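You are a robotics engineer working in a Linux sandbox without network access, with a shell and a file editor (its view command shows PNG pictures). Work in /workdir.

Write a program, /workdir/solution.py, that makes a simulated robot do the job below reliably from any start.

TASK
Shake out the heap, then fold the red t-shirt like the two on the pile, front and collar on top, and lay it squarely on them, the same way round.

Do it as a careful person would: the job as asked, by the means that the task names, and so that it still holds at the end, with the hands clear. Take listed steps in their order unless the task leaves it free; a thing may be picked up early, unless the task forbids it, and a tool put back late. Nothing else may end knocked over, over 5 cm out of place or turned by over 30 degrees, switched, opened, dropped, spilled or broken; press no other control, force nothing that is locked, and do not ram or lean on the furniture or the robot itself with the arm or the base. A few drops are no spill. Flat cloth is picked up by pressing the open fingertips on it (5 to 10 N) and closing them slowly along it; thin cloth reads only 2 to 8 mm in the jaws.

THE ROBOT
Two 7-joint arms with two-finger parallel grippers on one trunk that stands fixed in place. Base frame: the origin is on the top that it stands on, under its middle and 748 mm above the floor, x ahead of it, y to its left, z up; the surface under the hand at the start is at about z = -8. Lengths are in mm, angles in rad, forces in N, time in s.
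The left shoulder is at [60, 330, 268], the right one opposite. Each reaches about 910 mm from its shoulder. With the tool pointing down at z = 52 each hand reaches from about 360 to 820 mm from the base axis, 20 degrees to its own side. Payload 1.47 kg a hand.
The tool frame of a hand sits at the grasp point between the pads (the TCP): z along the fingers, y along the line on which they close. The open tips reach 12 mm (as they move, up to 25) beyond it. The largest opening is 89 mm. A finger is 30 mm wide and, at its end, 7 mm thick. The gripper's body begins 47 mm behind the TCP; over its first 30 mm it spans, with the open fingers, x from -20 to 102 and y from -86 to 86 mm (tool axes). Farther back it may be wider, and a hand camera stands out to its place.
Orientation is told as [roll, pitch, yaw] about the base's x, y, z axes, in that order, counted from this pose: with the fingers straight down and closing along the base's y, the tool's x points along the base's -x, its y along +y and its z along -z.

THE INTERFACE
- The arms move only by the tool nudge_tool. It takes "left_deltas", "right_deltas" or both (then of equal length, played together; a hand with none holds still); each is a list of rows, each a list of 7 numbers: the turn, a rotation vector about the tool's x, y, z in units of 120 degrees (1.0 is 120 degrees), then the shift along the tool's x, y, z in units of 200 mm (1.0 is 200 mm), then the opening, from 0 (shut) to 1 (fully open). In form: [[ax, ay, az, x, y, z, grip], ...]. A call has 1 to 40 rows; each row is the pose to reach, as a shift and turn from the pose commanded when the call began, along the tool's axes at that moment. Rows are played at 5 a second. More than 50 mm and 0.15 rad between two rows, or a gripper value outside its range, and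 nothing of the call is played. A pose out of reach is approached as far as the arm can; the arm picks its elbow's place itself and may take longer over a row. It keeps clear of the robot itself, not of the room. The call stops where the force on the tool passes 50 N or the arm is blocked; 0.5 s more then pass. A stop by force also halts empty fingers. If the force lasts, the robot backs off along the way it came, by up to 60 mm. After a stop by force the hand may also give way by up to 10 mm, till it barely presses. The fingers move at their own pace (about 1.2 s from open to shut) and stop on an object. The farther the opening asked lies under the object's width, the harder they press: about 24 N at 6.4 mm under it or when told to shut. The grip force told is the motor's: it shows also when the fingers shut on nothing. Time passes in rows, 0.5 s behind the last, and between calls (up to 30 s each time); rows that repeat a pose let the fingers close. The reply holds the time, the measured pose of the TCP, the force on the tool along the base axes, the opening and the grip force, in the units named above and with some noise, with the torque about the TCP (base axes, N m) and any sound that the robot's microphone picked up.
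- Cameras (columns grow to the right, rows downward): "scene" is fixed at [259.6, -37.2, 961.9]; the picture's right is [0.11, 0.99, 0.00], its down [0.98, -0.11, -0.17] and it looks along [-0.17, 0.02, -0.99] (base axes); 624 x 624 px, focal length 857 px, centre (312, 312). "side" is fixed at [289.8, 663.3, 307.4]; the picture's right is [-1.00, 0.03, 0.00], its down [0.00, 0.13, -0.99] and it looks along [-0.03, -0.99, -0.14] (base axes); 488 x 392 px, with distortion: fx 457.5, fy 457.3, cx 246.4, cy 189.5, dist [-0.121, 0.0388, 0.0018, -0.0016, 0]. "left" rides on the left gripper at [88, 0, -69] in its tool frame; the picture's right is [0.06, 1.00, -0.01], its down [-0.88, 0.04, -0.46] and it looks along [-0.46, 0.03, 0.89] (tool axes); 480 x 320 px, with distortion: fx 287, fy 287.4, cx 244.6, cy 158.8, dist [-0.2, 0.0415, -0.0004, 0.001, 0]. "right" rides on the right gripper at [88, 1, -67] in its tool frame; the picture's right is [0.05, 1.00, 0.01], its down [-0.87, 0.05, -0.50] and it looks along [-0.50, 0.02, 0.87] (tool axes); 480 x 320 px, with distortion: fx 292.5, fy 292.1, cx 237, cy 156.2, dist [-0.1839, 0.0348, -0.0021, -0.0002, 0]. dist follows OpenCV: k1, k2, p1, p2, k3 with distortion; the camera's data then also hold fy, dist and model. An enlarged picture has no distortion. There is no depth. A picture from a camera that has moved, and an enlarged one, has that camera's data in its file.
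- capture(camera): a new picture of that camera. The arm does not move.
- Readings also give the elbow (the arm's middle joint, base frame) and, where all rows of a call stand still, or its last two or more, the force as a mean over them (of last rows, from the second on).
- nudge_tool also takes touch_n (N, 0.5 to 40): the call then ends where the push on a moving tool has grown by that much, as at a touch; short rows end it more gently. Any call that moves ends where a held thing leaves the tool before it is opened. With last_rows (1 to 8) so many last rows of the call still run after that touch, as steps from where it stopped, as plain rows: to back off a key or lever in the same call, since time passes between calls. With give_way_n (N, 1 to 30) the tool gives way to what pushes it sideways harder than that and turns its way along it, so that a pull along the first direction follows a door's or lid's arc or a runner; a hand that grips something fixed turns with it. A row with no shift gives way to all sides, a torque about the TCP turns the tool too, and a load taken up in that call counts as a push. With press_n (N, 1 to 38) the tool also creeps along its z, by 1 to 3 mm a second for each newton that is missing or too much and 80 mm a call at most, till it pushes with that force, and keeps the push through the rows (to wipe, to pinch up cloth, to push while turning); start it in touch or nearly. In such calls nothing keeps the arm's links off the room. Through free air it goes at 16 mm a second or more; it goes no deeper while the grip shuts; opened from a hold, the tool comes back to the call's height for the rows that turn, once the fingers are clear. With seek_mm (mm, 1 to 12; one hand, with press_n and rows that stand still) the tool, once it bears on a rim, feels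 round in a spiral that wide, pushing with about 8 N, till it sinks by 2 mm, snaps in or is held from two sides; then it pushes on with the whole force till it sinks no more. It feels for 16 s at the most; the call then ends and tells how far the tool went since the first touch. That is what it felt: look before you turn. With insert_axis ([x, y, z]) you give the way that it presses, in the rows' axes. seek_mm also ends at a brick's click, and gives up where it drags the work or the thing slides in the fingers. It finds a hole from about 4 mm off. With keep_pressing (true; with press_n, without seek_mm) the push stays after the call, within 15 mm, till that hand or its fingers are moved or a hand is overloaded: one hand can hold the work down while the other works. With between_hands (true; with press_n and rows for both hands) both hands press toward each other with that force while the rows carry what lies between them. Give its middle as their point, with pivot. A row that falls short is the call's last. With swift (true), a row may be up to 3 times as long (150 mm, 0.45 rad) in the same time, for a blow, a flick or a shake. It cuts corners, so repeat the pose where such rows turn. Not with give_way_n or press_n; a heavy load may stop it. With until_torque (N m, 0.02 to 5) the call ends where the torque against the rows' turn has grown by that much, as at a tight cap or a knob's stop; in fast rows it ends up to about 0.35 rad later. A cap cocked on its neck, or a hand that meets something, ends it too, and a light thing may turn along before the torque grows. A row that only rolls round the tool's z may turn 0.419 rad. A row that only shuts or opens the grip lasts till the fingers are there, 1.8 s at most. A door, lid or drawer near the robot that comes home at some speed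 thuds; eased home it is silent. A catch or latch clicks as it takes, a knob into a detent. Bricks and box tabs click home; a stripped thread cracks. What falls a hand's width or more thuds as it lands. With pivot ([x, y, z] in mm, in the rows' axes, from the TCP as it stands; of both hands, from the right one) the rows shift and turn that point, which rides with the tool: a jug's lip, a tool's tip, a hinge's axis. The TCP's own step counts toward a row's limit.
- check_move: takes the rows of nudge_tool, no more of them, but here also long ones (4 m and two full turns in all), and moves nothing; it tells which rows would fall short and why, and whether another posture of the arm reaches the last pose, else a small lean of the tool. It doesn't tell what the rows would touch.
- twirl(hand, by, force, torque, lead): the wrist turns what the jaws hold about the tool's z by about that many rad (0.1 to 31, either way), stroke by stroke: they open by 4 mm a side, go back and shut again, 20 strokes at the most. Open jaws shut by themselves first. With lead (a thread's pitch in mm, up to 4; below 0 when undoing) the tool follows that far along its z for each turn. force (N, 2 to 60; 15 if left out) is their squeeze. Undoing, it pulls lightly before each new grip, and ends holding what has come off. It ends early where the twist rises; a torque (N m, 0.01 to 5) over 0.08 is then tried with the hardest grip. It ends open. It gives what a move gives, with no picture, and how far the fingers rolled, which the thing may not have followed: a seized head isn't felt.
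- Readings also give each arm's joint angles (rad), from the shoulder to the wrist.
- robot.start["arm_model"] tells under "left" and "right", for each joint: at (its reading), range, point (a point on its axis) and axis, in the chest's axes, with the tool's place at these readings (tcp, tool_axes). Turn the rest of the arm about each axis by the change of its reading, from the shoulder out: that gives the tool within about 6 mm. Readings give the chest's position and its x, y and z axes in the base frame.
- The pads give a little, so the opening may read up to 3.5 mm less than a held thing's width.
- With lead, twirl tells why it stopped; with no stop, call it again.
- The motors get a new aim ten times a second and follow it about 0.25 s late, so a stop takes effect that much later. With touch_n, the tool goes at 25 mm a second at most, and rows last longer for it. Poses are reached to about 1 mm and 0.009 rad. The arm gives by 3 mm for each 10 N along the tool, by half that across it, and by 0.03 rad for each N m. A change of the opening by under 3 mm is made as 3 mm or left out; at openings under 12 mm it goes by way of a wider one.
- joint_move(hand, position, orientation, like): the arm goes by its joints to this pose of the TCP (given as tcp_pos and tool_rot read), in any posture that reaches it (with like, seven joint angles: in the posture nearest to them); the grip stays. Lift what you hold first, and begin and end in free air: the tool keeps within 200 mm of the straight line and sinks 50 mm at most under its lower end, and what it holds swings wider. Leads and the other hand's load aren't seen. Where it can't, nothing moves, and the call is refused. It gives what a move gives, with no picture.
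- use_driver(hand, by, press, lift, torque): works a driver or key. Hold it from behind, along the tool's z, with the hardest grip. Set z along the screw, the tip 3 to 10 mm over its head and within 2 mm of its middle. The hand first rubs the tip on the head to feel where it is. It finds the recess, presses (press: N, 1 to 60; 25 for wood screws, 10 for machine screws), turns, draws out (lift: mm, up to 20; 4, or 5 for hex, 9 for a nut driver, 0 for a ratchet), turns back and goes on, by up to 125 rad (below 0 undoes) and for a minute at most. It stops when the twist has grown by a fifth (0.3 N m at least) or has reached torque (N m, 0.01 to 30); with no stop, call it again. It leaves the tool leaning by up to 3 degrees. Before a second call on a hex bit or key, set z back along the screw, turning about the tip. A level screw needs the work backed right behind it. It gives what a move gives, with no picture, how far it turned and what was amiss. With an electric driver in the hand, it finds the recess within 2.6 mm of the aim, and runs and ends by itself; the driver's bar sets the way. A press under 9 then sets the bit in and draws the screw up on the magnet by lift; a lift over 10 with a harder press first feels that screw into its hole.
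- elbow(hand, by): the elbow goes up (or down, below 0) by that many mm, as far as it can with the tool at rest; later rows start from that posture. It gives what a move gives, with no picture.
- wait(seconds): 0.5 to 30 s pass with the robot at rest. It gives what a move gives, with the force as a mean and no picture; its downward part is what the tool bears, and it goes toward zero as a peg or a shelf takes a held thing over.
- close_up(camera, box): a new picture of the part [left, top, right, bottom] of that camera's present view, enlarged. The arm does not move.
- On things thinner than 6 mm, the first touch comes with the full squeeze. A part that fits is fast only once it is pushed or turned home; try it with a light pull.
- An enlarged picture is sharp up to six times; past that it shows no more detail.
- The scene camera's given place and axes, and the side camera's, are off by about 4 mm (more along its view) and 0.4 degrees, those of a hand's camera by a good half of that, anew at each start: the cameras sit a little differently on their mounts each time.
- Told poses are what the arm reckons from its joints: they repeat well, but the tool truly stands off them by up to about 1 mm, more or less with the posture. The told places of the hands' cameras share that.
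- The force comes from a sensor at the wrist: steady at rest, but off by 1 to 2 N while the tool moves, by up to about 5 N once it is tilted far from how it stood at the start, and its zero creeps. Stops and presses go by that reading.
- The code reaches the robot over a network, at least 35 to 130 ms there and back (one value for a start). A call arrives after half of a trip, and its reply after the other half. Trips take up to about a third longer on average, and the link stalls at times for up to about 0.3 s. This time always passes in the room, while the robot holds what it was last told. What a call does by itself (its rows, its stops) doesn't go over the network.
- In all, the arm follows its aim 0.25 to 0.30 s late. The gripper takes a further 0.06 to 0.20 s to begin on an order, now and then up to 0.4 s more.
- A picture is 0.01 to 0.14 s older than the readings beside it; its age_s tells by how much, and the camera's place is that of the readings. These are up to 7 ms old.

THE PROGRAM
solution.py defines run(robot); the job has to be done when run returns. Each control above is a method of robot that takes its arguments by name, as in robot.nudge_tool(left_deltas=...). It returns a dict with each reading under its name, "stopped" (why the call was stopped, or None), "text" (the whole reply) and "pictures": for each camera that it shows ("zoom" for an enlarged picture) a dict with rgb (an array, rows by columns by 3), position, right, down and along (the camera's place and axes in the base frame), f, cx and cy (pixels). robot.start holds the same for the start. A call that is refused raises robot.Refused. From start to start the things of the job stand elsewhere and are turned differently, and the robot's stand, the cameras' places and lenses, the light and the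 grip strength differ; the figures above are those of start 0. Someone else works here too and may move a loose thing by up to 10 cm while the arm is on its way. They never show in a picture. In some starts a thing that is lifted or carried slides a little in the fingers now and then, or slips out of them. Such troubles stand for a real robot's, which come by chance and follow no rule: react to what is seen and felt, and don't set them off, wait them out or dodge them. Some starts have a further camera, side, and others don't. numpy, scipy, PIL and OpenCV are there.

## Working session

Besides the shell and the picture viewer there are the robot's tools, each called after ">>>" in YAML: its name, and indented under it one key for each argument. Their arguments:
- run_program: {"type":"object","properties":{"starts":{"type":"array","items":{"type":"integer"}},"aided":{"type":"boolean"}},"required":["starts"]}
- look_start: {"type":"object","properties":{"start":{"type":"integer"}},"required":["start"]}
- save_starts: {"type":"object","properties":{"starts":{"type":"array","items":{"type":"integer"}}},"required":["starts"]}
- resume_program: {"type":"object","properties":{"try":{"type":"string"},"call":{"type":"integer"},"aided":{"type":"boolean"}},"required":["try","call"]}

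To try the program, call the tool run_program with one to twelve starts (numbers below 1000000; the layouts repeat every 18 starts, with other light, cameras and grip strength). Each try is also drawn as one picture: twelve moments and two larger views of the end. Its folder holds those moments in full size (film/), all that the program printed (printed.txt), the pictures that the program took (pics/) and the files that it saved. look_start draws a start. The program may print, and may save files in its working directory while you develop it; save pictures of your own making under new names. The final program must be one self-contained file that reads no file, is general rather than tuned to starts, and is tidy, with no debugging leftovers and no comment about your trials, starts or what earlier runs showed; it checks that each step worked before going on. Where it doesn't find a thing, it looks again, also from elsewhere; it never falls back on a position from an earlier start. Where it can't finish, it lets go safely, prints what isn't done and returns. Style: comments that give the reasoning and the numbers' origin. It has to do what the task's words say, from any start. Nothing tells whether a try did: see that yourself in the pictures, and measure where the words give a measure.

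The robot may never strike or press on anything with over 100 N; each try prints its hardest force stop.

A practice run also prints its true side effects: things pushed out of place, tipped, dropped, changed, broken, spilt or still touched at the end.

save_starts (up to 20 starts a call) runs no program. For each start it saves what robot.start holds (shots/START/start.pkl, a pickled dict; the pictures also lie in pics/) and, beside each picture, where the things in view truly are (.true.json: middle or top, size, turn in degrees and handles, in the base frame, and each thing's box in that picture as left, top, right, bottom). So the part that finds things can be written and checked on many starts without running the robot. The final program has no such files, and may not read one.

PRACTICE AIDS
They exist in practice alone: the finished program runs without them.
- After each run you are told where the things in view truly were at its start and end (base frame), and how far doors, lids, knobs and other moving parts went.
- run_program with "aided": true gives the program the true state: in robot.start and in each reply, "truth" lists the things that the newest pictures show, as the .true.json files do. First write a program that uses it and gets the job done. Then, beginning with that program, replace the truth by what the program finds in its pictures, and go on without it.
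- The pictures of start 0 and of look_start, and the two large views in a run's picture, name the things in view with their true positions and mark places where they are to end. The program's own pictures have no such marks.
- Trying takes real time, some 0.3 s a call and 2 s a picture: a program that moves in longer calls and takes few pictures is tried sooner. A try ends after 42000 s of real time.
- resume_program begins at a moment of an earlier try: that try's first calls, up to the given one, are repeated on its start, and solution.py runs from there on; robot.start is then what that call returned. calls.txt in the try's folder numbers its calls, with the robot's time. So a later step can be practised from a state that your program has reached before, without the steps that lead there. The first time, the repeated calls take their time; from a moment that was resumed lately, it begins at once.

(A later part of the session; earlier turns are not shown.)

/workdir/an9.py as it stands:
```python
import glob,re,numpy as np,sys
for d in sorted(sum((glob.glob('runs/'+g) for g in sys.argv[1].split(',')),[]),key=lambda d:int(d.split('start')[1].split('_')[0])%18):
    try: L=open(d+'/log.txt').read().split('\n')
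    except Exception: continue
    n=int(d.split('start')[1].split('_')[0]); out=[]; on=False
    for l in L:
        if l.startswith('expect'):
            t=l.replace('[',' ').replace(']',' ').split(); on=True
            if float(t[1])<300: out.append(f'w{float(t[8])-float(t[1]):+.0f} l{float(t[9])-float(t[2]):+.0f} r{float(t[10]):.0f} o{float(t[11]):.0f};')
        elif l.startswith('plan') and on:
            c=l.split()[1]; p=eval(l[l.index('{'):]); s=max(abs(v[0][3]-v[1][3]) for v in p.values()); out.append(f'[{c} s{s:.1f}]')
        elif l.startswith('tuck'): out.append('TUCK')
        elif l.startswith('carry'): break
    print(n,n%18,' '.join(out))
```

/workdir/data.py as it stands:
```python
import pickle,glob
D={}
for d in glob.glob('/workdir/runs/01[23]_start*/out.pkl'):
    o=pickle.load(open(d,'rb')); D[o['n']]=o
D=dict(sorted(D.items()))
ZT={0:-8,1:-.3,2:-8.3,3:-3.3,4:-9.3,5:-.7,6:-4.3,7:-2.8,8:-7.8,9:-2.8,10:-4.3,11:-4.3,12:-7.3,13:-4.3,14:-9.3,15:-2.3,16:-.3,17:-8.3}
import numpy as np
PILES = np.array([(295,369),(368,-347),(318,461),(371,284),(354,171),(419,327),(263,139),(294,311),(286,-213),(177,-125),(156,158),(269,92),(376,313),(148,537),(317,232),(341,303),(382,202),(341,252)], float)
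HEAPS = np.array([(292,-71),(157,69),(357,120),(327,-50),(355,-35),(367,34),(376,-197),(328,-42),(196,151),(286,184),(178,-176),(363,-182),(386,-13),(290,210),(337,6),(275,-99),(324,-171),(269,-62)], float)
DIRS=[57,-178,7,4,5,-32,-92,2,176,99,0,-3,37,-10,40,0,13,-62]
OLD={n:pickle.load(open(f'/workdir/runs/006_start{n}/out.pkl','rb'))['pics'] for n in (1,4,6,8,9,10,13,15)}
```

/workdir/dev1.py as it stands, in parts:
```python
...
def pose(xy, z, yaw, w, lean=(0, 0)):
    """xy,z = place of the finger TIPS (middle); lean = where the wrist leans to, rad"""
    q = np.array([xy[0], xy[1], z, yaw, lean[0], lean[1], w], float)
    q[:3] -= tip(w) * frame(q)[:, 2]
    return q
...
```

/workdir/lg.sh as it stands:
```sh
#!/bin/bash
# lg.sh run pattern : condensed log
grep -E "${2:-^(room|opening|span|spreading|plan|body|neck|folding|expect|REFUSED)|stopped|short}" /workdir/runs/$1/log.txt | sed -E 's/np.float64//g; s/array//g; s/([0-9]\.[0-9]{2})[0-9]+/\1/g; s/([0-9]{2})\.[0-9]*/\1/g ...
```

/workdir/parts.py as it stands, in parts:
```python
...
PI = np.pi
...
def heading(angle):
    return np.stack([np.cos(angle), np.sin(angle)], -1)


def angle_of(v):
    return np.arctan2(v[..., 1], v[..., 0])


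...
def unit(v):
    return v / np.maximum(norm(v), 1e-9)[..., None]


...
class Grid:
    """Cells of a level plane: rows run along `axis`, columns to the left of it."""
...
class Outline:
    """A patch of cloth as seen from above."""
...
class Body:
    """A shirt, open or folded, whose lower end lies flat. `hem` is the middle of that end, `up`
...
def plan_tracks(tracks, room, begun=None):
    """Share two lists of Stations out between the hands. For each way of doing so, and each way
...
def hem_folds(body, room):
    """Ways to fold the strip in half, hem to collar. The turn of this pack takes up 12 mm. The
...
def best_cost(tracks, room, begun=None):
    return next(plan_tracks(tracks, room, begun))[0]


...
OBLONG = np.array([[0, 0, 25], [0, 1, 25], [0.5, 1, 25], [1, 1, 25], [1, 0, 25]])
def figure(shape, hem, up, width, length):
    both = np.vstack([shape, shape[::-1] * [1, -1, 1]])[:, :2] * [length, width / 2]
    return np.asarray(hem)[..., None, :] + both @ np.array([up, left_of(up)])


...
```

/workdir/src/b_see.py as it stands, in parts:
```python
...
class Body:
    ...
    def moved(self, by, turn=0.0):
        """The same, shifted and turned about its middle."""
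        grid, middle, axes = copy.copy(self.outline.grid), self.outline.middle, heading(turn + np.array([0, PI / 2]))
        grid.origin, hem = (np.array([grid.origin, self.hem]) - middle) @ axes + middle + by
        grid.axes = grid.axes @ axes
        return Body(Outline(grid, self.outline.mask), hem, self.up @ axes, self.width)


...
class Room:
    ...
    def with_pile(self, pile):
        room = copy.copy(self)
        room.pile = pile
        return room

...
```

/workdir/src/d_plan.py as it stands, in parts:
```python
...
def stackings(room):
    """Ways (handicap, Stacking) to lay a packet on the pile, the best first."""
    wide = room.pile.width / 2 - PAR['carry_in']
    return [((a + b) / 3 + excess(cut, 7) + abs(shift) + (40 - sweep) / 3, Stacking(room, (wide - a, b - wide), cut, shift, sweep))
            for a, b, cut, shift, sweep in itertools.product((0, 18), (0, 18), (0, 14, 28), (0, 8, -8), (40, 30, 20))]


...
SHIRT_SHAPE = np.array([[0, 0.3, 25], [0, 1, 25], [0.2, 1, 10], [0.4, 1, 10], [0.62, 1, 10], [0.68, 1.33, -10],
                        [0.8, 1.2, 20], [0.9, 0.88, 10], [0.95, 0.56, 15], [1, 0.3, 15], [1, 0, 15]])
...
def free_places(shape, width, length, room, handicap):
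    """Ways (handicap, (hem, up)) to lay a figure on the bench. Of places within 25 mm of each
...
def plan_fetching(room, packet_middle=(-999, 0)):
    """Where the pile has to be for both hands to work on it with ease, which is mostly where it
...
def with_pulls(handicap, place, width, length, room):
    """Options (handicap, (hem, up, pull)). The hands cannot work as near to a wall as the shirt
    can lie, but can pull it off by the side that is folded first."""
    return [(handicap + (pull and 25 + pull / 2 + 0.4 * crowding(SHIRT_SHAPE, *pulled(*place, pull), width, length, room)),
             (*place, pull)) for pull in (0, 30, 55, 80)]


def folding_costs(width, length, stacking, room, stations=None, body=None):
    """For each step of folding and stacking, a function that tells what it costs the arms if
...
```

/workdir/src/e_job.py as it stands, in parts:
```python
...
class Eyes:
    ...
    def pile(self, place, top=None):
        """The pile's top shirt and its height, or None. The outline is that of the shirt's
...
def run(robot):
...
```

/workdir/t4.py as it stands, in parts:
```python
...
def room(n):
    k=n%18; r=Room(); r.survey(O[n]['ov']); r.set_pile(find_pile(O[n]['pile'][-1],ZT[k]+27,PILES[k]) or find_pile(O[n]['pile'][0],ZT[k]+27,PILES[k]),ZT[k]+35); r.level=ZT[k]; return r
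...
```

>>> run_program:
  starts: [486,487,488,492,495,496,497,499,514,515,517,532]

```text
start 486: the program ran to its end; ended at 406 s after 178 calls; force stops 0; side effects: none; picture: runs/030_start486/film.png
truly, at the start (base frame, mm): red t-shirt middle [292.0, -71.0, 24.0], its own corners (two of the hem, then the upper outer ends) [[213.0, -69.0, -6.0], [286.0, -67.0, -6.0], [333.0, -174.0, -7.0], [244.0, 10.0, -7.0]], the middle of its top edge [374.0, -101.0, -3.0], 21% lying open; red banana plug middle [386.0, -384.0, -2.0], turned -71.0 degrees; red banana plug middle [291.0, -321.0, -2.0], turned -57.0 degrees; red patch lead middle [261.0, -406.0, -5.0]; blue banana plug middle [309.0, -474.0, -2.0], turned -50.0 degrees; blue banana plug middle [390.0, -551.0, -2.0], turned -64.0 degrees; folded yellow t-shirt middle [295.0, 369.0, 22.0]; folded blue t-shirt middle [293.0, 377.0, 2.0]; blue patch lead middle [271.0, -569.0, -5.0]; wiring chart middle [647.0, -643.0, 125.0], turned -84.0 degrees
truly, at the end (base frame, mm): red t-shirt middle [295.0, 375.0, 36.0], its own corners (two of the hem, then the upper outer ends) [[295.0, 484.0, 35.0], [378.0, 419.0, 33.0], [347.0, 362.0, 34.0], [288.0, 437.0, 39.0]], the middle of its top edge [354.0, 475.0, 30.0], 27% lying open; folded yellow t-shirt middle [295.0, 368.0, 16.0]; folded blue t-shirt middle [293.0, 377.0, 0.0]; blue banana plug middle [309.0, -474.0, -2.0], turned -50.0 degrees; blue patch lead middle [271.0, -569.0, -5.0]; red patch lead middle [261.0, -406.0, -5.0]; blue banana plug middle [390.0, -551.0, -2.0], turned -64.0 degrees; red banana plug middle [386.0, -384.0, -2.0], turned -71.0 degrees; red banana plug middle [291.0, -321.0, -2.0], turned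 -57.0 degrees
truly, parts that move: door bolt slides from 0 (shut) to 40 (open) mm: 0 at the start, 0 to 0 on the way, 0 at the end
edges [23. -9.  6.  1.] size 174 228 turn -0.0 over 9 rough 7.7 True
The red shirt lies folded on the pile.

start 487: the program ran to its end; ended at 312 s after 158 calls; force stops 0; side effects: none; picture: runs/030_start487/film.png
truly, at the start (base frame, mm): red t-shirt middle [157.0, 69.0, 32.0], its own corners (two of the hem, then the upper outer ends) [[237.0, 67.0, 1.0], [164.0, 65.0, 1.0], [116.0, 171.0, 1.0], [206.0, -13.0, 1.0]], the middle of its top edge [76.0, 98.0, 5.0], 21% lying open; red patch lead middle [259.0, 418.0, 3.0]; blue patch lead middle [331.0, 503.0, 2.0]; red banana plug middle [192.0, 395.0, 6.0], turned 136.0 degrees; folded yellow t-shirt middle [368.0, -347.0, 30.0]; folded blue t-shirt middle [363.0, -354.0, 10.0]
truly, at the end (base frame, mm): red t-shirt middle [381.0, -347.0, 43.0], its own corners (two of the hem, then the upper outer ends) [[295.0, -364.0, 41.0], [286.0, -306.0, 41.0], [348.0, -311.0, 44.0], [364.0, -380.0, 40.0]], the middle of its top edge [264.0, -362.0, 42.0], 25% lying open; folded yellow t-shirt middle [369.0, -347.0, 24.0]; folded blue t-shirt middle [363.0, -354.0, 8.0]; red banana plug middle [192.0, 395.0, 6.0], turned 136.0 degrees
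edges [ 8.  4. -5. -8.] size 166 226 turn 1.0 over 3 rough 5.4 True
The red shirt lies folded on the pile.

start 488: the program ran to its end; ended at 964 s after 412 calls; force stops 0; side effects: none; picture: runs/030_start488/film.png
truly, at the start (base frame, mm): red t-shirt middle [357.0, 120.0, 24.0], its own corners (two of the hem, then the upper outer ends) [[278.0, 116.0, -7.0], [351.0, 123.0, -7.0], [406.0, 20.0, -7.0], [303.0, 197.0, -7.0]], the middle of its top edge [441.0, 96.0, -3.0], 20% lying open; folded yellow t-shirt middle [318.0, 461.0, 22.0]; folded blue t-shirt middle [322.0, 468.0, 2.0]; red banana plug middle [415.0, -272.0, -2.0], turned -101.0 degrees; red banana plug middle [344.0, -275.0, -2.0], turned -22.0 degrees
truly, at the end (base frame, mm): red t-shirt middle [292.0, 460.0, 35.0], its own corners (two of the hem, then the upper outer ends) [[360.0, 497.0, 24.0], [358.0, 446.0, 25.0], [358.0, 462.0, 29.0], [290.0, 465.0, 28.0]], the middle of its top edge [428.0, 484.0, 35.0], 28% lying open; folded yellow t-shirt middle [317.0, 461.0, 15.0]; folded blue t-shirt middle [323.0, 468.0, -1.0]; blue patch lead middle [244.0, -396.0, -5.0]; blue banana plug middle [341.0, -430.0, -2.0], turned -93.0 degrees; blue banana plug middle [344.0, -372.0, -2.0], turned -93.0 degrees
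truly, parts that move: door bolt slides from 0 (shut) to 40 (open) mm: 0 at the start, 0 to 0 on the way, 0 at the end
edges [-16.  41.  -7.   2.] size 171 236 turn -1.0 over 4 rough 7.1 True
Starting over: the shirt's edges are not on the pile's.
edges [16. 21. -0. -4.] size 171 242 turn 1.0 over 8 rough 7.8 True
The red shirt lies folded on the pile.

start 492: the program ran to its end; ended at 426 s after 187 calls; force stops 0; side effects: none; picture: runs/030_start492/film.png
truly, at the start (base frame, mm): red t-shirt middle [376.0, -197.0, 27.0], its own corners (two of the hem, then the upper outer ends) [[300.0, -175.0, -3.0], [371.0, -192.0, -3.0], [390.0, -307.0, -3.0], [349.0, -107.0, -3.0]], the middle of its top edge [447.0, -247.0, 1.0], 21% lying open; folded yellow t-shirt middle [263.0, 139.0, 26.0]; folded blue t-shirt middle [269.0, 133.0, 6.0]; red banana plug middle [383.0, -487.0, 2.0], turned -104.0 degrees; red patch lead middle [293.0, -496.0, -2.0]; red banana plug middle [397.0, -528.0, 1.0], turned -96.0 degrees; blue banana plug middle [274.0, -571.0, 1.0], turned -36.0 degrees
truly, at the end (base frame, mm): red t-shirt middle [268.0, 148.0, 37.0], its own corners (two of the hem, then the upper outer ends) [[337.0, 61.0, 35.0], [238.0, 62.0, 38.0], [246.0, 127.0, 37.0], [286.0, 125.0, 37.0]], the middle of its top edge [269.0, 29.0, 39.0], 27% lying open; folded yellow t-shirt middle [264.0, 141.0, 19.0]; folded blue t-shirt middle [270.0, 134.0, 3.0]; red patch lead middle [293.0, -496.0, -2.0]; blue banana plug middle [274.0, -571.0, 1.0], turned -36.0 degrees; red banana plug middle [383.0, -487.0, 2.0], turned -104.0 degrees; red banana plug middle [397.0, -528.0, 1.0], turned -96.0 degrees; blue patch lead middle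 [253.0, -676.0, -2.0]; blue banana plug middle [366.0, -643.0, 2.0], turned -50.0 degrees
edges [19.  7.  9. -5.] size 171 236 turn 5.0 over 11 rough 9.7 True
The red shirt lies folded on the pile.

start 495: the program ran to its end; ended at 1103 s after 475 calls; force stops 0; side effects: none; picture: runs/030_start495/film.png
truly, at the start (base frame, mm): red t-shirt middle [286.0, 184.0, 29.0], its own corners (two of the hem, then the upper outer ends) [[365.0, 176.0, -1.0], [292.0, 180.0, -1.0], [253.0, 290.0, -2.0], [328.0, 100.0, -2.0]], the middle of its top edge [207.0, 220.0, 3.0], 21% lying open; red patch lead middle [288.0, 514.0, 0.0]; red banana plug middle [235.0, 588.0, 3.0], turned 56.0 degrees; blue patch lead middle [329.0, 673.0, 0.0]; red banana plug middle [167.0, 520.0, 3.0], turned 80.0 degrees; folded yellow t-shirt middle [177.0, -125.0, 27.0]; folded blue t-shirt middle [170.0, -120.0, 7.0]
truly, at the end (base frame, mm): red t-shirt middle [433.0, 72.0, 22.0], its own corners (two of the hem, then the upper outer ends) [[423.0, 114.0, 0.0], [346.0, 85.0, -1.0], [479.0, 58.0, 12.0], [407.0, 92.0, 5.0]], the middle of its top edge [424.0, 103.0, -1.0], 20% lying open; folded yellow t-shirt middle [177.0, -126.0, 21.0]; folded blue t-shirt middle [170.0, -120.0, 5.0]
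edges [ 6. 16. 13.  7.] size 175 240 turn 4.0 over 18 rough 14.1 True
Starting over: a part of the shirt sticks out.
Setback: stopped in row 2 (left hand): the arm was blocked (upper arm on something outside); the commanded pose is now the measured one.
The job is not done: the shirt is not on the pile.

start 496: the simulator could not run this start; take another

start 497: the program ran to its end; ended at 413 s after 184 calls; force stops 0; side effects: none; picture: runs/030_start497/film.png
truly, at the start (base frame, mm): red t-shirt middle [363.0, -182.0, 27.0], its own corners (two of the hem, then the upper outer ends) [[285.0, -192.0, -3.0], [357.0, -179.0, -3.0], [419.0, -278.0, -3.0], [304.0, -109.0, -3.0]], the middle of its top edge [448.0, -200.0, 1.0], 20% lying open; blue banana plug middle [358.0, -558.0, 1.0], turned -80.0 degrees; red banana plug middle [318.0, -507.0, 1.0], turned -82.0 degrees; red banana plug middle [322.0, -450.0, 1.0], turned -88.0 degrees; blue banana plug middle [340.0, -622.0, 1.0], turned -87.0 degrees; blue patch lead middle [251.0, -594.0, -2.0]; red patch lead middle [222.0, -485.0, -2.0]; folded yellow t-shirt middle [269.0, 92.0, 25.0]; folded blue t-shirt middle [275.0, 98.0, 5.0]; wiring chart middle [594.0, -816.0, 128.0], turned -92.0 degrees
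truly, at the end (base frame, mm): red t-shirt middle [251.0, 96.0, 40.0], its own corners (two of the hem, then the upper outer ends) [[350.0, 117.0, 38.0], [311.0, 84.0, 29.0], [300.0, 27.0, 40.0], [291.0, 131.0, 39.0]], the middle of its top edge [368.0, 84.0, 37.0], 23% lying open; folded yellow t-shirt middle [269.0, 96.0, 20.0]; red patch lead middle [222.0, -485.0, -2.0]; folded blue t-shirt middle [275.0, 101.0, 3.0]; red banana plug middle [318.0, -507.0, 1.0], turned -82.0 degrees; red banana plug middle [322.0, -450.0, 1.0], turned -88.0 degrees; blue patch lead middle [251.0, -594.0, -2.0]; blue banana plug middle [358.0, -558.0, 1.0], turned -80.0 degrees; blue banana plug middle [340.0, -622.0, 1.0], turned -87.0 degrees
edges [  0.   7. -11. -10.] size 152 224 turn -2.0 over 5 rough 5.0 True
The red shirt lies folded on the pile.

start 499: the program ran to its end; ended at 574 s after 230 calls; force stops 0; side effects: none; picture: runs/030_start499/film.png
truly, at the start (base frame, mm): red t-shirt middle [290.0, 210.0, 27.0], its own corners (two of the hem, then the upper outer ends) [[212.0, 197.0, -3.0], [283.0, 213.0, -3.0], [350.0, 118.0, -3.0], [227.0, 280.0, -3.0]], the middle of its top edge [376.0, 197.0, 1.0], 21% lying open; folded yellow t-shirt middle [148.0, 537.0, 25.0]; folded blue t-shirt middle [155.0, 542.0, 5.0]; red banana plug middle [280.0, -93.0, 1.0], turned -89.0 degrees; red banana plug middle [269.0, -115.0, 1.0], turned -98.0 degrees; red patch lead middle [179.0, -100.0, 0.0]; blue banana plug middle [329.0, -169.0, 1.0], turned -75.0 degrees
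truly, at the end (base frame, mm): red t-shirt middle [142.0, 541.0, 38.0], its own corners (two of the hem, then the upper outer ends) [[229.0, 606.0, 32.0], [235.0, 512.0, 39.0], [182.0, 546.0, 31.0], [147.0, 591.0, 35.0]], the middle of its top edge [231.0, 528.0, 36.0], 24% lying open; folded yellow t-shirt middle [138.0, 532.0, 19.0]; folded blue t-shirt middle [144.0, 537.0, 3.0]
edges [14. -5. 10. -7.] size 165 214 turn 7.0 over 6 rough 5.4 True
The red shirt lies folded on the pile.

start 514: the simulator could not run this start; take another

start 515: the program ran to its end; ended at 413 s after 174 calls; force stops 0; side effects: none; picture: runs/030_start515/film.png
truly, at the start (base frame, mm): red t-shirt middle [363.0, -182.0, 27.0], its own corners (two of the hem, then the upper outer ends) [[285.0, -192.0, -3.0], [357.0, -179.0, -3.0], [419.0, -278.0, -3.0], [304.0, -109.0, -3.0]], the middle of its top edge [448.0, -200.0, 1.0], 20% lying open; blue banana plug middle [358.0, -558.0, 1.0], turned -80.0 degrees; red banana plug middle [318.0, -507.0, 1.0], turned -82.0 degrees; red banana plug middle [322.0, -450.0, 1.0], turned -88.0 degrees; blue banana plug middle [340.0, -622.0, 1.0], turned -87.0 degrees; blue patch lead middle [251.0, -594.0, -2.0]; red patch lead middle [222.0, -485.0, -2.0]; folded yellow t-shirt middle [269.0, 92.0, 25.0]; folded blue t-shirt middle [275.0, 98.0, 5.0]; wiring chart middle [594.0, -816.0, 128.0], turned -92.0 degrees
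truly, at the end (base frame, mm): red t-shirt middle [254.0, 98.0, 38.0], its own corners (two of the hem, then the upper outer ends) [[361.0, 149.0, 47.0], [348.0, 68.0, 40.0], [284.0, 80.0, 37.0], [278.0, 62.0, 40.0]], the middle of its top edge [360.0, 67.0, 36.0], 26% lying open; folded yellow t-shirt middle [267.0, 93.0, 19.0]; folded blue t-shirt middle [274.0, 98.0, 3.0]; red patch lead middle [222.0, -485.0, -2.0]; red banana plug middle [318.0, -507.0, 1.0], turned -82.0 degrees; red banana plug middle [322.0, -450.0, 1.0], turned -88.0 degrees; blue patch lead middle [251.0, -594.0, -2.0]; blue banana plug middle [358.0, -558.0, 1.0], turned -80.0 degrees
truly, parts that move: door bolt slides from 0 (shut) to 40 (open) mm: 0 at the start, 0 to 0 on the way, 0 at the end
edges [ 0.  8. 10. -2.] size 176 226 turn 1.0 over 9 rough 8.0 True
The red shirt lies folded on the pile.

start 517: the program ran to its end; ended at 475 s after 206 calls; force stops 0; side effects: none; picture: runs/030_start517/film.png
truly, at the start (base frame, mm): red t-shirt middle [290.0, 210.0, 27.0], its own corners (two of the hem, then the upper outer ends) [[212.0, 197.0, -3.0], [283.0, 213.0, -3.0], [350.0, 118.0, -3.0], [227.0, 280.0, -3.0]], the middle of its top edge [376.0, 197.0, 1.0], 21% lying open; folded yellow t-shirt middle [148.0, 537.0, 25.0]; folded blue t-shirt middle [155.0, 542.0, 5.0]; blue banana plug middle [329.0, -169.0, 1.0], turned -75.0 degrees; red patch lead middle [179.0, -100.0, 0.0]
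truly, at the end (base frame, mm): red t-shirt middle [141.0, 539.0, 38.0], its own corners (two of the hem, then the upper outer ends) [[230.0, 565.0, 34.0], [232.0, 491.0, 37.0], [171.0, 491.0, 40.0], [154.0, 575.0, 38.0]], the middle of its top edge [254.0, 524.0, 33.0], 26% lying open; folded yellow t-shirt middle [143.0, 537.0, 19.0]; folded blue t-shirt middle [149.0, 542.0, 3.0]
edges [16.  1.  7. -5.] size 170 224 turn 4.0 over 8 rough 7.4 True
The red shirt lies folded on the pile.

start 532: the program ran to its end; ended at 546 s after 219 calls; force stops 0; side effects: none; picture: runs/030_start532/film.png
truly, at the start (base frame, mm): red t-shirt middle [178.0, -176.0, 28.0], its own corners (two of the hem, then the upper outer ends) [[102.0, -198.0, -3.0], [171.0, -174.0, -3.0], [249.0, -261.0, -3.0], [107.0, -113.0, -3.0]], the middle of its top edge [265.0, -179.0, 1.0], 20% lying open; red banana plug middle [262.0, -413.0, 2.0], turned -72.0 degrees; blue banana plug middle [271.0, -560.0, 2.0], turned -40.0 degrees; red patch lead middle [140.0, -463.0, -1.0]; folded yellow t-shirt middle [156.0, 158.0, 26.0]
truly, at the end (base frame, mm): red t-shirt middle [159.0, 165.0, 39.0], its own corners (two of the hem, then the upper outer ends) [[247.0, 214.0, 36.0], [258.0, 142.0, 38.0], [179.0, 218.0, 37.0], [163.0, 167.0, 33.0]], the middle of its top edge [266.0, 168.0, 40.0], 26% lying open; folded yellow t-shirt middle [154.0, 157.0, 20.0]; folded blue t-shirt middle [160.0, 163.0, 4.0]; red banana plug middle [194.0, -545.0, 2.0], turned -102.0 degrees; red banana plug middle [262.0, -413.0, 2.0], turned -72.0 degrees; red patch lead middle [140.0, -463.0, -1.0]; blue patch lead middle [183.0, -646.0, -1.0]
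truly, parts that move: door bolt slides from 0 (shut) to 40 (open) mm: 0 at the start, 0 to 0 on the way, 0 at the end
edges [19. -9.  9. -6.] size 176 222 turn 3.0 over 7 rough 6.3 True
The red shirt lies folded on the pile.
```

```bash
cd /workdir; ls runs | grep 030; python3 fin.py '030_*' 280 4 final
```

```text
030_start486
030_start487
030_start488
030_start492
030_start495
030_start496
030_start497
030_start499
030_start514
030_start515
030_start517
030_start532
```

View /workdir/tmp/a.png

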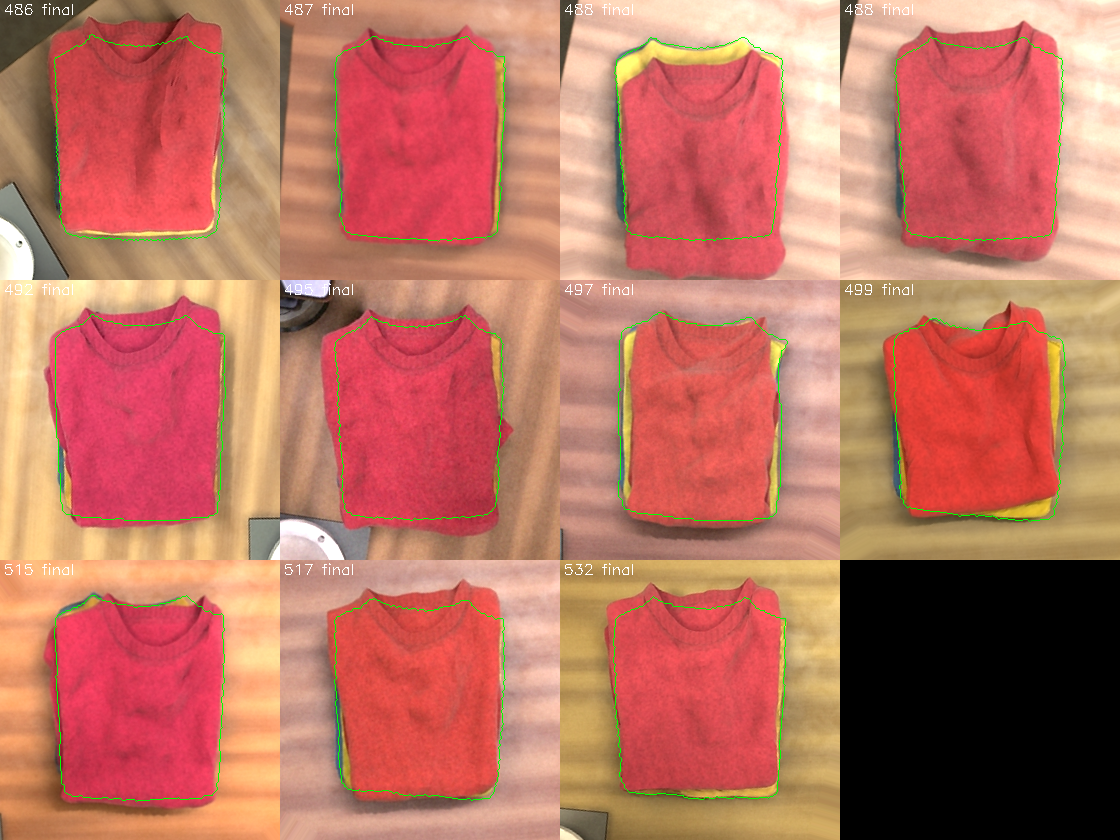

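```bash
cd /workdir && ls -la runs/030_start496 runs/030_start514 | head -30; grep -h END runs/030_*/log.txt | tr '\n' ' '; python3 an9.py '030_*'; ./lg.sh 030_start488 '^(stacking|carry|collar|expect|pile drift)|pinch<stack|aim_collar|release<stack|follow<stack' 220 | head -32
```

```text
runs/030_start496:
total 25000
drwxr-xr-x   4 agent agent     4096 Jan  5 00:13 .
drwxr-xr-x 215 agent agent    12288 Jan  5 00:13 ..
drwxr-xr-x   2 agent agent    20480 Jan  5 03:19 .link
-rw-r--r--   1 agent agent    53262 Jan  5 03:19 log.txt
drwxr-xr-x   2 agent agent     4096 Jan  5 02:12 pics
-rw-r--r--   1 agent agent 25371529 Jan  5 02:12 pics.pkl
-rw-r--r--   1 agent agent      160 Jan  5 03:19 printed.txt
-rw-r--r--   1 agent agent   116078 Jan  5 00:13 solution.py

runs/030_start514:
total 13244
drwxr-xr-x   4 agent agent     4096 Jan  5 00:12 .
drwxr-xr-x 215 agent agent    12288 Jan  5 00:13 ..
drwxr-xr-x   2 agent agent    12288 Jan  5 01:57 .link
-rw-r--r--   1 agent agent    23552 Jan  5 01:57 log.txt
drwxr-xr-x   2 agent agent     4096 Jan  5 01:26 pics
-rw-r--r--   1 agent agent 13377500 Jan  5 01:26 pics.pkl
-rw-r--r--   1 agent agent      120 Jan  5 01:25 printed.txt
-rw-r--r--   1 agent agent   116078 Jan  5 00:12 solution.py
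END 4827.131808757782 END 3347.079022169113 END 8781.269421815872 END 4933.292441368103 END 9653.535284280777 END 5050.681441307068 END 5225.929249048233 END 4208.0234117507935 END 4149.270015478134 END 5124.32413816452 486 0 [4 s0.0] w+6 l+2 r3 o79; [6 s0.0] w-1 l+0 r2 o2; [34 s0.0] w+2 l-4 r3 o3;
487 1 [5 s0.0] w+4 l+8 r3 o68; [10 s0.0] w-6 l+4 r2 o2; [14 s0.0] w-3 l-1 r2 o1;
488 2 [5 s0.0] w-3 l-0 r3 o75; [4 s0.0] w-3 l-0 r3 o4; [20 s0.0] w+1 l-8 r3 o3;
492 6 [6 s0.0] w+5 l+0 r3 o55; [11 s0.7] w-5 l-4 r3 o2; [27 s0.0] w-8 l-9 r3 o3;
495 9 [11 s0.0] w+3 l-2 r3 o90; [11 s0.8] w-5 l-2 r4 o6; [166 s0.0] w-2 l-3 r4 o10;
496 10 [144 s0.0] w+3 l-8 r3 o83; [20 s0.0] w-1 l-6 r3 o7; [44 s1.6] [46 s1.5] [7 s0.4] [8 s1.3] [35 s0.1] [20 s0.9]
514 10 
532 10 [36 s0.0] w+2 l+0 r2 o87; [14 s0.0] w-2 l+0 r3 o6; [108 s0.0] w+3 l+6 r3 o1;
515 11 [9 s0.0] w+8 l+4 r3 o79; [15 s0.7] w-2 l+4 r3 o3; [46 s0.0] w-1 l-3 r2 o3;
497 11 [9 s0.0] w-7 l-2 r3 o46; [12 s0.8] w-19 l-2 r7 o6; [57 s0.0] w-12 l-5 r5 o5;
517 13 [12 s0.0] w+2 l-4 r4 o43; [11 s0.0] w-7 l-4 r3 o9; [54 s0.0] w-5 l+4 r4 o5;
499 13 [13 s0.0] w+9 l-0 r5 o45; [13 s0.0] w-9 l-4 r3 o4; [55 s0.0] w-5 l+0 r4 o2;
stacking 26 60,-60,0,0,40
expect 319 437 got [ 560 -106] [-0.8 0.59] 316 437 2.93 73
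expect 244 437 got [585 -76] [-0.81 0.59] 240 436 3.28 75
expect 169 437 got [ 564 -107] [-0.81 0.59] 166 436 3.21 4.35
stacking 26 60,-60,0,0,40
expect 169 218 got [379 28 ] [-0.81 0.58] 170 210 2.90 3.11
carry 35
 check can<approach<pinch<stack<persist<work every row is in reach
[3434s t=315] approach<pinch<stack<persist<work | l [412 86 100] F[-0.1,0.3,-0.1] w44 el[173 275 538] j7 1.3 | r [340 -23 100] F[0.4,0.9,0.3] w44 el[ 85 -306 564] j7 -0.8
 pic 36 packet_left capture<pinch<stack<persist<work {}
 pic 37 packet_right capture<pinch<stack<persist<work {}
[3446s t=316] pinch<stack<persist<work | l [412 85 43] F[-0.2,0.2,-0.3] w44 el[200 262 522] j7 1.2 | r [339 -24 42] F[0.4,0.4,0.0] w44 el[ 122 -267 552] j7 -1.1
[3471s t=317] pinch<stack<persist<work | l [412 86 28] F[-0.2,0.1,0.5] w44 el[207 258 517] j7 1.2 | r [341 -24 29] F[0.9,0.6,0.6] w44 el[ 132 -257 548] j7 -1.2
[3578s t=320] pinch<stack<persist<work | l [397 95 24] F[-1.8,1.0,11] w7.9 el[198 263 523] j7 1.2 | r [326 -10 24] F[-0.2,1.7,8.2] w7.9 el[ 133 -251 546] j7 -1.2
[3668s t=322] follow<stack<persist<work | l [301 165 292] F[-1.4,-2.0,-0.1] w7.7 el[ 2 351 559] j7 1.3 | r [222 55 292] F[2.1,2.4,-0.6] w7.7 el[ -2 -412 548] j7 0.3
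pile drift [0. 0.]
pile drift [-0. -0.]
[3853s t=328] follow<aim_collar<stack<persist<work | l [302 526 144] F[1.0,-5.1,0.8] w7.3 el[ -6 355 557] j7 1.0 | r [328 385 143] F[0.0,6.3,-0.3] w7.3 el[ 235 -136 411] j7 -0.6
 pic 40 half_left capture<collar_error<aim_collar<stack<pe {}
 pic 41 half_right capture<collar_error<aim_collar<stack<pe {}
collar error 2
[3961s t=330] follow<stack<persist<work | l [223 514 64] F[1.3,-4.3,1.8] w7.3 el[-47 352 545] j7 0.5 | r [257 374 65] F[-0.2,5.8,1.9] w7.3 el[ 223 -125 409] j7 -0.4
[4016s t=331] release<stack<persist<work | l [217 513 77] F[0.1,0.1,0.1] w42 el[-63 336 539] j7 0.5 | r [250 369 70] F[0.5,1.0,0.7] w42 el[ 219 -127 417] j7 -0.4
[4061s t=333] release<stack<persist<work | l [217 513 78] F[0.1,0.2,0.2] w42 el[ 24 307 563] j7 0.2
[4124s t=335] release<stack<persist<work | l [182 506 120] F[-0.1,0.0,0.0] w42 el[ 13 278 557] j7 0.5 | r [214 364 123] F[0.3,1.1,0.9] w42 el[ 241 -151 422] j7 -0.5
[4126s t=337] withdraw<release<stack<persist<work | l [211 478 189] F[-0.1,0.2,0.0] w42 el[-13 233 540] j7 0.6 | r [271 308 192] F[0.3,1.2,1.0] w42 el[ 250 -210 463] j7 -0.6
expect 319 437 got [ 416 -226] [0.02 1. ] 314 432 2.40 95
expect 244 437 got [ 451 -232] [0. 1.] 240 434 4.92 76
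expect 169 437 got [ 418 -233] [0. 1.] 164 433 5.59 5.35
stacking 26 57,-57,0,0,30
expect 163 216 got [417 -9.91] [-0.03 1. ] 167 215 2.97 1.85
carry 32
```

```bash
cd /workdir && for n in 514 496; do cat runs/030_start$n/printed.txt; grep -nE '^(goal|spreading|plan|body|folding|opening|expect|stacking|fetching)|^\[' runs/030_start$n/log.txt | awk -F: '{ if ($2 ~ /^\[/) { split($2,a,"s"); t=substr(a[1],2)+0; if (t-last>200) print "   GAP " last "->" t; last=t } else print substr($0,1,130) }' | sed -E 's/np.float64//g; s/array//g; s/([0-9]\.[0-9]{2})[0-9]+/\1/g; s/([0-9]{2})\.[0-9]*/\1/g; s/[()]//g; s/ +/ /g; s/, /,/g' | cut -c1-80 | grep -v ':plan' | head -50; tail -3 runs/030_start$n/log.txt | cut -c1-200; done; nproc; free -g
```

```text
Trying again: the arms cannot do that where the shirt lies.
Trying again: the arms cannot do that where the shirt lies.
30:stacking 109 43,-61,0,8,20
31:fetching 205 [160 20]
 GAP 42->361
39:body None False False
40:opening 46 [ 494,-180 ],[-1.,0.] 175
41:opening 46 [ 494,-180 ],[-1.,0.] 175
68:opening 40 [ 498,-123],[-0.98,-0.17] 402
86:body [428,-94],[-0.98,-0.21],317,270,5.20
87:goal 623 [ 516,-111],[-0.98,-0.17],30
 GAP 1539->2363
130:body [ 525,-104],[-0.98,-0.22],323,442,3.19
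131:folding cost 907 55
132:goal 687 [304,46],[ 0.34,-0.94],80
133:spreading False 537 [370 ,49],[-0.,-1.]
 GAP 3020->3335
144:body [ 525,-109],[-0.98,-0.22],323,443,2.94
145:folding cost 984 55
146:opening 53 [ 494,-180 ],[-1.,0.] 350
147:opening 53 [ 494,-180 ],[-1.,0.] 350
168:opening 36 [ 499,-123],[-0.98,-0.17] 398
181:body [505,-99],[-0.96,-0.28],322,415,2.16
182:goal 687 [304,46],[ 0.34,-0.94],80
183:spreading False 537 [400 ,39],[-0.,-1.]
 GAP 4088->4421
192:body [505,-99],[-0.96,-0.28],322,415,2.73
193:opening 205 [ 494,-180 ],[-1.,0.] 425
194:opening 205 [ 494,-180 ],[-1.,0.] 417
195:opening 207 [ 494,-180 ],[-1.,0.] 438
196:opening 201 [ 494,-180 ],[-1.,0.] 430
197:opening 204 [ 494,-180 ],[-1.,0.] 428
198:opening 202 [ 494,-180 ],[-1.,0.] 422
199:opening 206 [ 117,-205],[0.98,0.17] 420
200:opening 202 [ 482,-124],[-0.98,-0.17] 442
201:opening 206 [ 494,-180 ],[-1.,0.] 441
202:opening 200 [ 494,-180 ],[-1.,0.] 415
203:opening 200 [ 494,-180 ],[-1.,0.] 407
204:opening 202 [ 494,-180 ],[-1.,0.] 428
205:opening 204 [ 494,-180 ],[-1.,0.] 407
206:opening 203 [ 494,-180 ],[-1.,0.] 398
207:opening 204 [ 482,-124],[-0.98,-0.17] 420
208:opening 205 [ 494,-180 ],[-1.,0.] 425
tips [array([ 257.98, -405.19]), array([162.41,   9.42])]
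plan 195 {'left': [[158.7, 21.87, -4.12, 0.29, 0.29, 0.09, 32.0], [202.13, 28.69, 1.88, 0.06, 0.3, 0.02, 0.0]], 'right': [[250.43, -415.77, -4.12, 2.52, 0.12, -0.09, 32.0], [202.13, -388.69, 1.88, 2.3
   route left [6, 6, 9, 36, 46]
Setback: the arms cannot do that where the shirt lies.
Starting over: the shirt is not on the pile.
Trying again: the arms cannot do that where the shirt lies.
29:stacking 106 61,-43,0,8,20
30:fetching 208 [160 20]
 GAP 43->354
38:body None False False
39:opening 49 [ 495,-180 ],[-1.,0.] 176
40:opening 49 [ 495,-180 ],[-1.,0.] 176
61:opening 38 [ 515,-122],[-0.98,-0.17] 387
79:body [ 425,-111],[-0.97,-0.23],316,270,7.53
80:goal 637 [ 497,-101],[-0.98,-0.17],30
 GAP 1486->2310
127:body [ 498,-101],[-0.97,-0.23],321,432,3.60
128:folding cost 445 30
135:expect 322 441 got [ 498 -101] [-0.98 -0.22] 321 433 3.22 85
162:expect 247 441 got [ 503 -111] [-0.97 -0.26] 249 433 2.82 82
190:expect 171 441 got [495 -72] [-0.96 -0.27] 170 434 3.08 7.27
199:body None False False
200:opening 55 [ 495,-180 ],[-1.,0.] 373
201:opening 55 [ 495,-180 ],[-1.,0.] 373
227:opening 54 [ 493,-180 ],[-1.,0.] 426
 GAP 4041->4258
248:body None False False
249:opening 49 [ 156,-175],[0.98,0.17] 271
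250:opening 49 [ 156,-175],[0.98,0.17] 271
272:opening 57 [ 115,-212],[0.98,0.17] 325
298:body [ 401,-338],[0.,1.],268,415,15,np.floa
299:opening 52 [ 133,-239],[0.94,0.34] 129
300:opening 52 [ 133,-239],[0.94,0.34] 129
324:opening 58 [ 350 ,-417],[0.,1.] 193
343:body None False False
344:opening 46 [ 495,-180 ],[-1.,0.] 269
345:opening 46 [ 495,-180 ],[-1.,0.] 269
366:opening 51 [454,-40],[-0.87,-0.5 ] 342
379:body None False False
380:opening 63 [ 126,-225],[0.98,0.17] 394
381:opening 63 [ 126,-225],[0.98,0.17] 398
382:opening 68 [ 126,-225],[0.98,0.17] 397
383:opening 64 [ 126,-225],[0.98,0.17] 389
384:opening 62 [ 154,-200 ],[1.,0.] 405
385:opening 63 [ 126,-225],[0.98,0.17] 394
 GAP 6374->6582
410:opening 47 [ 169,-191 ],[0.98,0.17] 500
430:body None False False
431:opening 2937 [ 495,-180 ],[-1.,0.] 307
432:opening 2934 [ 495,-180 ],[-1.,0.] 293
433:opening 2933 [ 495,-180 ],[-1.,0.] 321
434:opening 2935 [ 495,-180 ],[-1.,0.] 328
435:opening 3085 [ 495,-180 ],[-1.,0.] 322
436:opening 2941 [ 495,-180 ],[-1.,0.] 341
437:opening 4464 [ 126,-225],[0.98,0.17] 426
438:opening 4564 [ 126,-225],[0.98,0.17] 430
opening 5982.624200372193 (array([166.46,  21.48]), array([ 0.64, -0.77])) 307.44276141695286
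opening 2937.0182063466004 (array([ 495.53, -180.  ]), array([-1.,  0.])) 307.71996470906953
tips [array([ 144.65, -296.32]), array([ 442.16, -374.9 ])]
2
               total        used        free      shared  buff/cache   available
Mem:               3           0           3           0           0           3
Swap:              0           0           0
```

```bash
cd /workdir && ./lg.sh 030_start532 '^(goal|spreading|body|folding|expect|carry|packet|fetching|from)' 150; cat > tmp/p1.py <<'E'
import sys; sys.path.insert(0,'.')
from t4 import *
import cProfile,pstats
r=room(442); st=stackings(r.with_pile(r.pile.moved(np.array([160,20.]))))[0][1]
pl=(np.array([390.,38]),heading(-PI/2),55)
def g():
    for s in (1,None):
        for f in folding_costs(320,436,st,r,s):
            t=time.time(); c=f(pl); print(s,round(c),round(time.time()-t,3))
g()
cProfile.run('g()','tmp/prof'); pstats.Stats('tmp/prof').sort_stats('tottime').print_stats(14)
E
OMP_NUM_THREADS=1 python3 tmp/p1.py | cut -c1-140 | grep -v '^$' | sed -n '1,8p;17,40p'
```

```text
fetching 202 [160 20]
body None False False
body [ 430,-150],[-1. ,-0.01],319,271,7.82,-2.0,[277,279,273,273,270,267,267,266,265,266,262,259,263] False False
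goal 530 [506,-81],[-0.98,-0.17],0
body [503,-79],[-0.97,-0.23],323,440,3.35,3.0,[365,385,398,407,419,431,426,432,429,409,395,382,351] True False
folding cost 468 30
expect 319 439 got [504 -80 ] [-0.98 -0.22] 322 440 3.40 71
expect 244 439 got [511 -88] [-0.97 -0.24] 246 439 2.32 87
expect 169 439 got [505 -51] [-0.97 -0.24] 168 439 2.80 5.75
fetching 202 [140 0.]
expect 171 214 got [ 278 -103] [-0.96 -0.26] 174 220 2.58 1.42
carry 37
from home [-128 -6.29]
from home [-0.78 1.44]
1 5 0.02
1 0 0.023
1 96 0.044
1 46 0.206
None 19 0.155
None 41 0.252
None 109 0.535
None 46 0.204
Tue Jan  5 03:21:42 2027    tmp/prof
         1288268 function calls in 1.816 seconds
   Ordered by: internal time
   List reduced from 228 to 14 due to restriction <14>
   ncalls  tottime  percall  cumtime  percall filename:lineno(function)
    45451    0.306    0.000    0.306    0.000 {method 'reduce' of 'numpy.ufunc' objects}
     2910    0.197    0.000    0.232    0.000 /workdir/parts.py:64(distances)
     2128    0.132    0.000    0.132    0.000 {built-in method scipy.ndimage._nd_image.geometric_transform}
      814    0.117    0.000    0.916    0.001 /workdir/parts.py:596(arm_shape)
      814    0.083    0.000    0.095    0.000 /workdir/parts.py:529(tool_axes)
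    22289    0.052    0.000    0.052    0.000 /workdir/parts.py:75(excess)
     2128    0.050    0.000    0.215    0.000 /workdir/parts.py:119(read)
      680    0.034    0.000    0.315    0.000 /workdir/parts.py:502(cost)
     1338    0.034    0.000    0.326    0.000 /workdir/parts.py:634(arms_gap)
```

```bash
cd /workdir && grep -h '^room' runs/030_start{496,514,532}/log.txt runs/029_start4{24,42,60,78}/log.txt | cut -c1-50; sed -n 188,197p runs/030_start496/log.txt | cut -c1-220; cat > tmp/p2.py <<'E'
import sys; sys.path.insert(0,'.')
from t4 import *
import parts
r=room(442); print(r.depth, r.ahead)
def sk(hem,up,w,l):
    grid = Grid(hem + up * l / 2, 250, 3.0, up)
    cells = (figure(OBLONG, hem, up, w, l) - grid.origin) @ grid.axes.T / grid.cell
    mask = cv2.fillPoly(np.zeros(grid.shape, np.uint8), [cells[:, ::-1].round().astype(np.int32)], 1)
    return Body(Outline(grid, mask > 0), hem, up, w)
for hem,up in (((495,-72),(-.96,-.27)),((505,-51),(-.97,-.24))):
    b=sk(np.array(hem,float),unit(np.array(up)),170,434)
    for h,(g,tr) in hem_folds(b,r):
        c,plan=next(plan_tracks(tr,r)); print(hem,h,round(c),[round(best_cost([t[k:k+1] for t in tr],r)) for k in range(len(tr[0]))],[t[-1].pose[:2] for t in tr])
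E
OMP_NUM_THREADS=1 python3 tmp/p2.py
```

```text
room -3.7269183031964914 559.9999999999999 pile [1
room -4.123882070103072 563.9999999999998 pile [14
room -3.668265240306372 567.9999999999999 pile [15
room -3.822217467791809 563.9999999999998 pile [15
room -3.7222174677918183 563.9999999999998 pile [1
room -3.680253304174748 564.0 pile [153.74 158.55]
room -3.3119660601871956 567.9999999999999 pile [1
   pic 28 strip_right capture<look<shirt<see<expect<fold_hem<p {}
   pic 29 strip_rightZ enlarge<shirt<see<expect<fold_hem<persis {}
expect 171.375 441.0 got [495.72 -72.44] [-0.96 -0.27] 170.7888888888889 434.5 3.0891975653966393 7.274587204238031
[3541s t=319.2] let_go<work  | l [242 499 465] F[-0.1, 0.7, -0.1] w88.8 el[ 12 290 559] j7 0.0 | r [ 345 -274  609] F[-0.2, 0.0, -0.4] w88.8 el[ 110 -342  561] j7 -1.8
[3542s t=320.3] withdraw<let_go<work  | l [162 500 465] F[0.2, 0.6, -0.2] w88.8 el[-27 262 545] j7 -0.1 | r [ 288 -216  609] F[-0.2, 0.1, -0.3] w88.8 el[  41 -327  565] j7 -1.7
   route right [3, 7, 7, 7, 10]
[3543s t=321.4] swing<swing_round<reach<look<shirt<see<s  | r [ 347 -222  549] F[-0.2, 0.3, 0.0] w88.8 el[  62 -328  566] j7 -1.9
   route left [3, 6, 6, 6, 9]
[3544s t=323.3] swing<swing_round<reach<look<shirt<see<s  | l [242 499 405] F[0.3, 0.7, -0.1] w88.8 el[ -7 278 553] j7 0.0
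   pic 30 spread_right capture<look<shirt<see<spread<work {}
563.9999999999998 [1. 0.]
(495, -72) 0 5217 [3, 0, 1, 3, 7, 23, 2246, 2497] [array([  64., -254.]), array([  34., -134.])]
(495, -72) 18 1852 [3, 0, 1, 3, 7, 23, 907, 818] [array([  86., -248.]), array([  55., -128.])]
(505, -51) 0 168 [54, 0, 1, 3, 5, 16, 32, 43] [array([  71., -222.]), array([  41., -102.])]
(505, -51) 18 145 [54, 0, 1, 3, 5, 16, 22, 20] [array([  93., -217.]), array([ 63., -96.])]
```

```bash
cd /workdir && cat > t34.py <<'E'
from t4 import *
n=int(sys.argv[1]); r=room(n); st=stackings(r.with_pile(r.pile.moved(np.array([160,20.]))))[0][1] if n%18==10 else plan_fetching(r)[1]
W,L=321,438
spots=free_places(SHIRT_SHAPE,W,L,r,lambda up:0)
places=[(h,p,k%20) for k,(c,s) in enumerate(spots) for h,p in with_pulls(c,s,W,L,r) if h<330]
pin,full=(folding_costs(W,L,st,r,s) for s in (1,None))
def a(o):
    c=0
    for f in pin[:3]:
        c+=f(o[1])
        if c+o[0]>420: break
    return c
def b(o):
    hem,up,pull=o[1]; out=[]
    for by,t in (((0,0),0),((9,0),0),((-9,0),0),((0,0),.06),((0,0),-.06)):
        u=heading(angle_of(up)+t); out.append([f((hem+by,u,pull)) for f in full[:3]])
        if sum(out[0])>350: return None
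    return np.array(out),full[3](o[1])
if __name__=='__main__':
    P=Pool(2); t=time.time(); A=P.map(a,places,20); print(len(places),time.time()-t,r.depth,np.degrees(angle_of(r.ahead)))
    top=[o for c,o in sorted(zip(A,places),key=lambda x:x[0]+x[1][0]) if c+o[0]<380][:110]; B=P.map(b,top,1); print(len(top),time.time()-t)
    R=sorted([(o[0]+np.minimum(x[0].sum(1),900).mean(),o,x) for o,x in zip(top,B) if x],key=lambda x:x[0])
    for c,o,x in R[:22]: print(f'{c:.0f} h{o[0]:.0f} rank{o[2]} {o[1][0]} {np.degrees(angle_of(o[1][1])):.0f} p{o[1][2]} {x[0][0]} carry {x[1]:.0f} | {x[0].sum(1)}')
E
OMP_NUM_THREADS=1 timeout 570 python3 t34.py 442
```

```text
1075 35.6385293006897 563.9999999999998 6.5
72 142.58370423316956
328 h143 rank3 [362.  66.] -80 p80 [ 73.  48. 104.] carry 50 | [225. 171. 174. 185. 169.]
352 h174 rank0 [275.  46.] -70 p55 [15. 77. 28.] carry 82 | [120. 147. 164. 242. 219.]
360 h152 rank0 [342.  46.] -80 p55 [101.  50. 104.] carry 50 | [255. 250. 176. 189. 170.]
366 h42 rank2 [245.  46.] -70 p0 [101.  79. 109.] carry 85 | [290. 278. 278. 442. 332.]
368 h84 rank0 [275.  46.] -70 p30 [101.  99.  23.] carry 81 | [223. 195. 262. 521. 219.]
373 h124 rank1 [312.  46.] -80 p30 [ 29.  50. 111.] carry 50 | [190. 256. 185. 276. 342.]
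386 h225 rank1 [305.  46.] -70 p80 [17. 84. 18.] carry 82 | [119. 199. 117. 238. 128.]
403 h122 rank3 [362.  66.] -80 p55 [102.  44. 101.] carry 51 | [247. 169. 248. 497. 243.]
404 h214 rank1 [260.  60.] -60 p80 [17. 75. 17.] carry 139 | [109. 181. 143. 398. 120.]
404 h227 rank0 [260.  30.] -60 p80 [15. 82. 45.] carry 141 | [141. 148. 202. 220. 176.]
412 h69 rank0 [342.  46.] -80 p30 [102.  45. 102.] carry 51 | [249. 252. 250. 720. 243.]
416 h22 rank1 [312.  46.] -80 p0 [102.  44. 105.] carry 51 | [252. 254. 256. 803. 406.]
419 h190 rank0 [390.  39.] -90 p55 [ 19.  43. 109.] carry 46 | [171. 190. 176. 257. 353.]
421 h259 rank4 [372.  36.] -80 p80 [101.  56.  17.] carry 50 | [173. 170. 104. 194. 170.]
433 h260 rank0 [229.   8.] -50 p80 [17. 86.  9.] carry 150 | [111. 174. 138. 232. 208.]
439 h156 rank2 [245.  46.] -70 p30 [ 14.  70. 127.] carry 81 | [211. 235. 388. 119. 463.]
449 h95 rank0 [390.  39.] -90 p30 [133.  37. 105.] carry 46 | [275. 576. 276. 270. 375.]
464 h273 rank2 [420.  29.] -90 p80 [ 28.  46. 105.] carry 46 | [179. 227. 175. 189. 186.]
486 h263 rank2 [230.  30.] -60 p55 [ 13. 110.  71.] carry 140 | [194. 167. 394. 137. 225.]
487 h317 rank9 [305.  86.] -70 p80 [20. 77. 27.] carry 80 | [124. 177. 150. 180. 221.]
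509 h222 rank4 [275.  76.] -70 p55 [ 18.  81. 140.] carry 82 | [239. 145. 587. 186. 280.]
512 h178 rank1 [305.  46.] -70 p55 [101.  79.  15.] carry 83 | [ 195.  222.  194. 1098.  161.]
```

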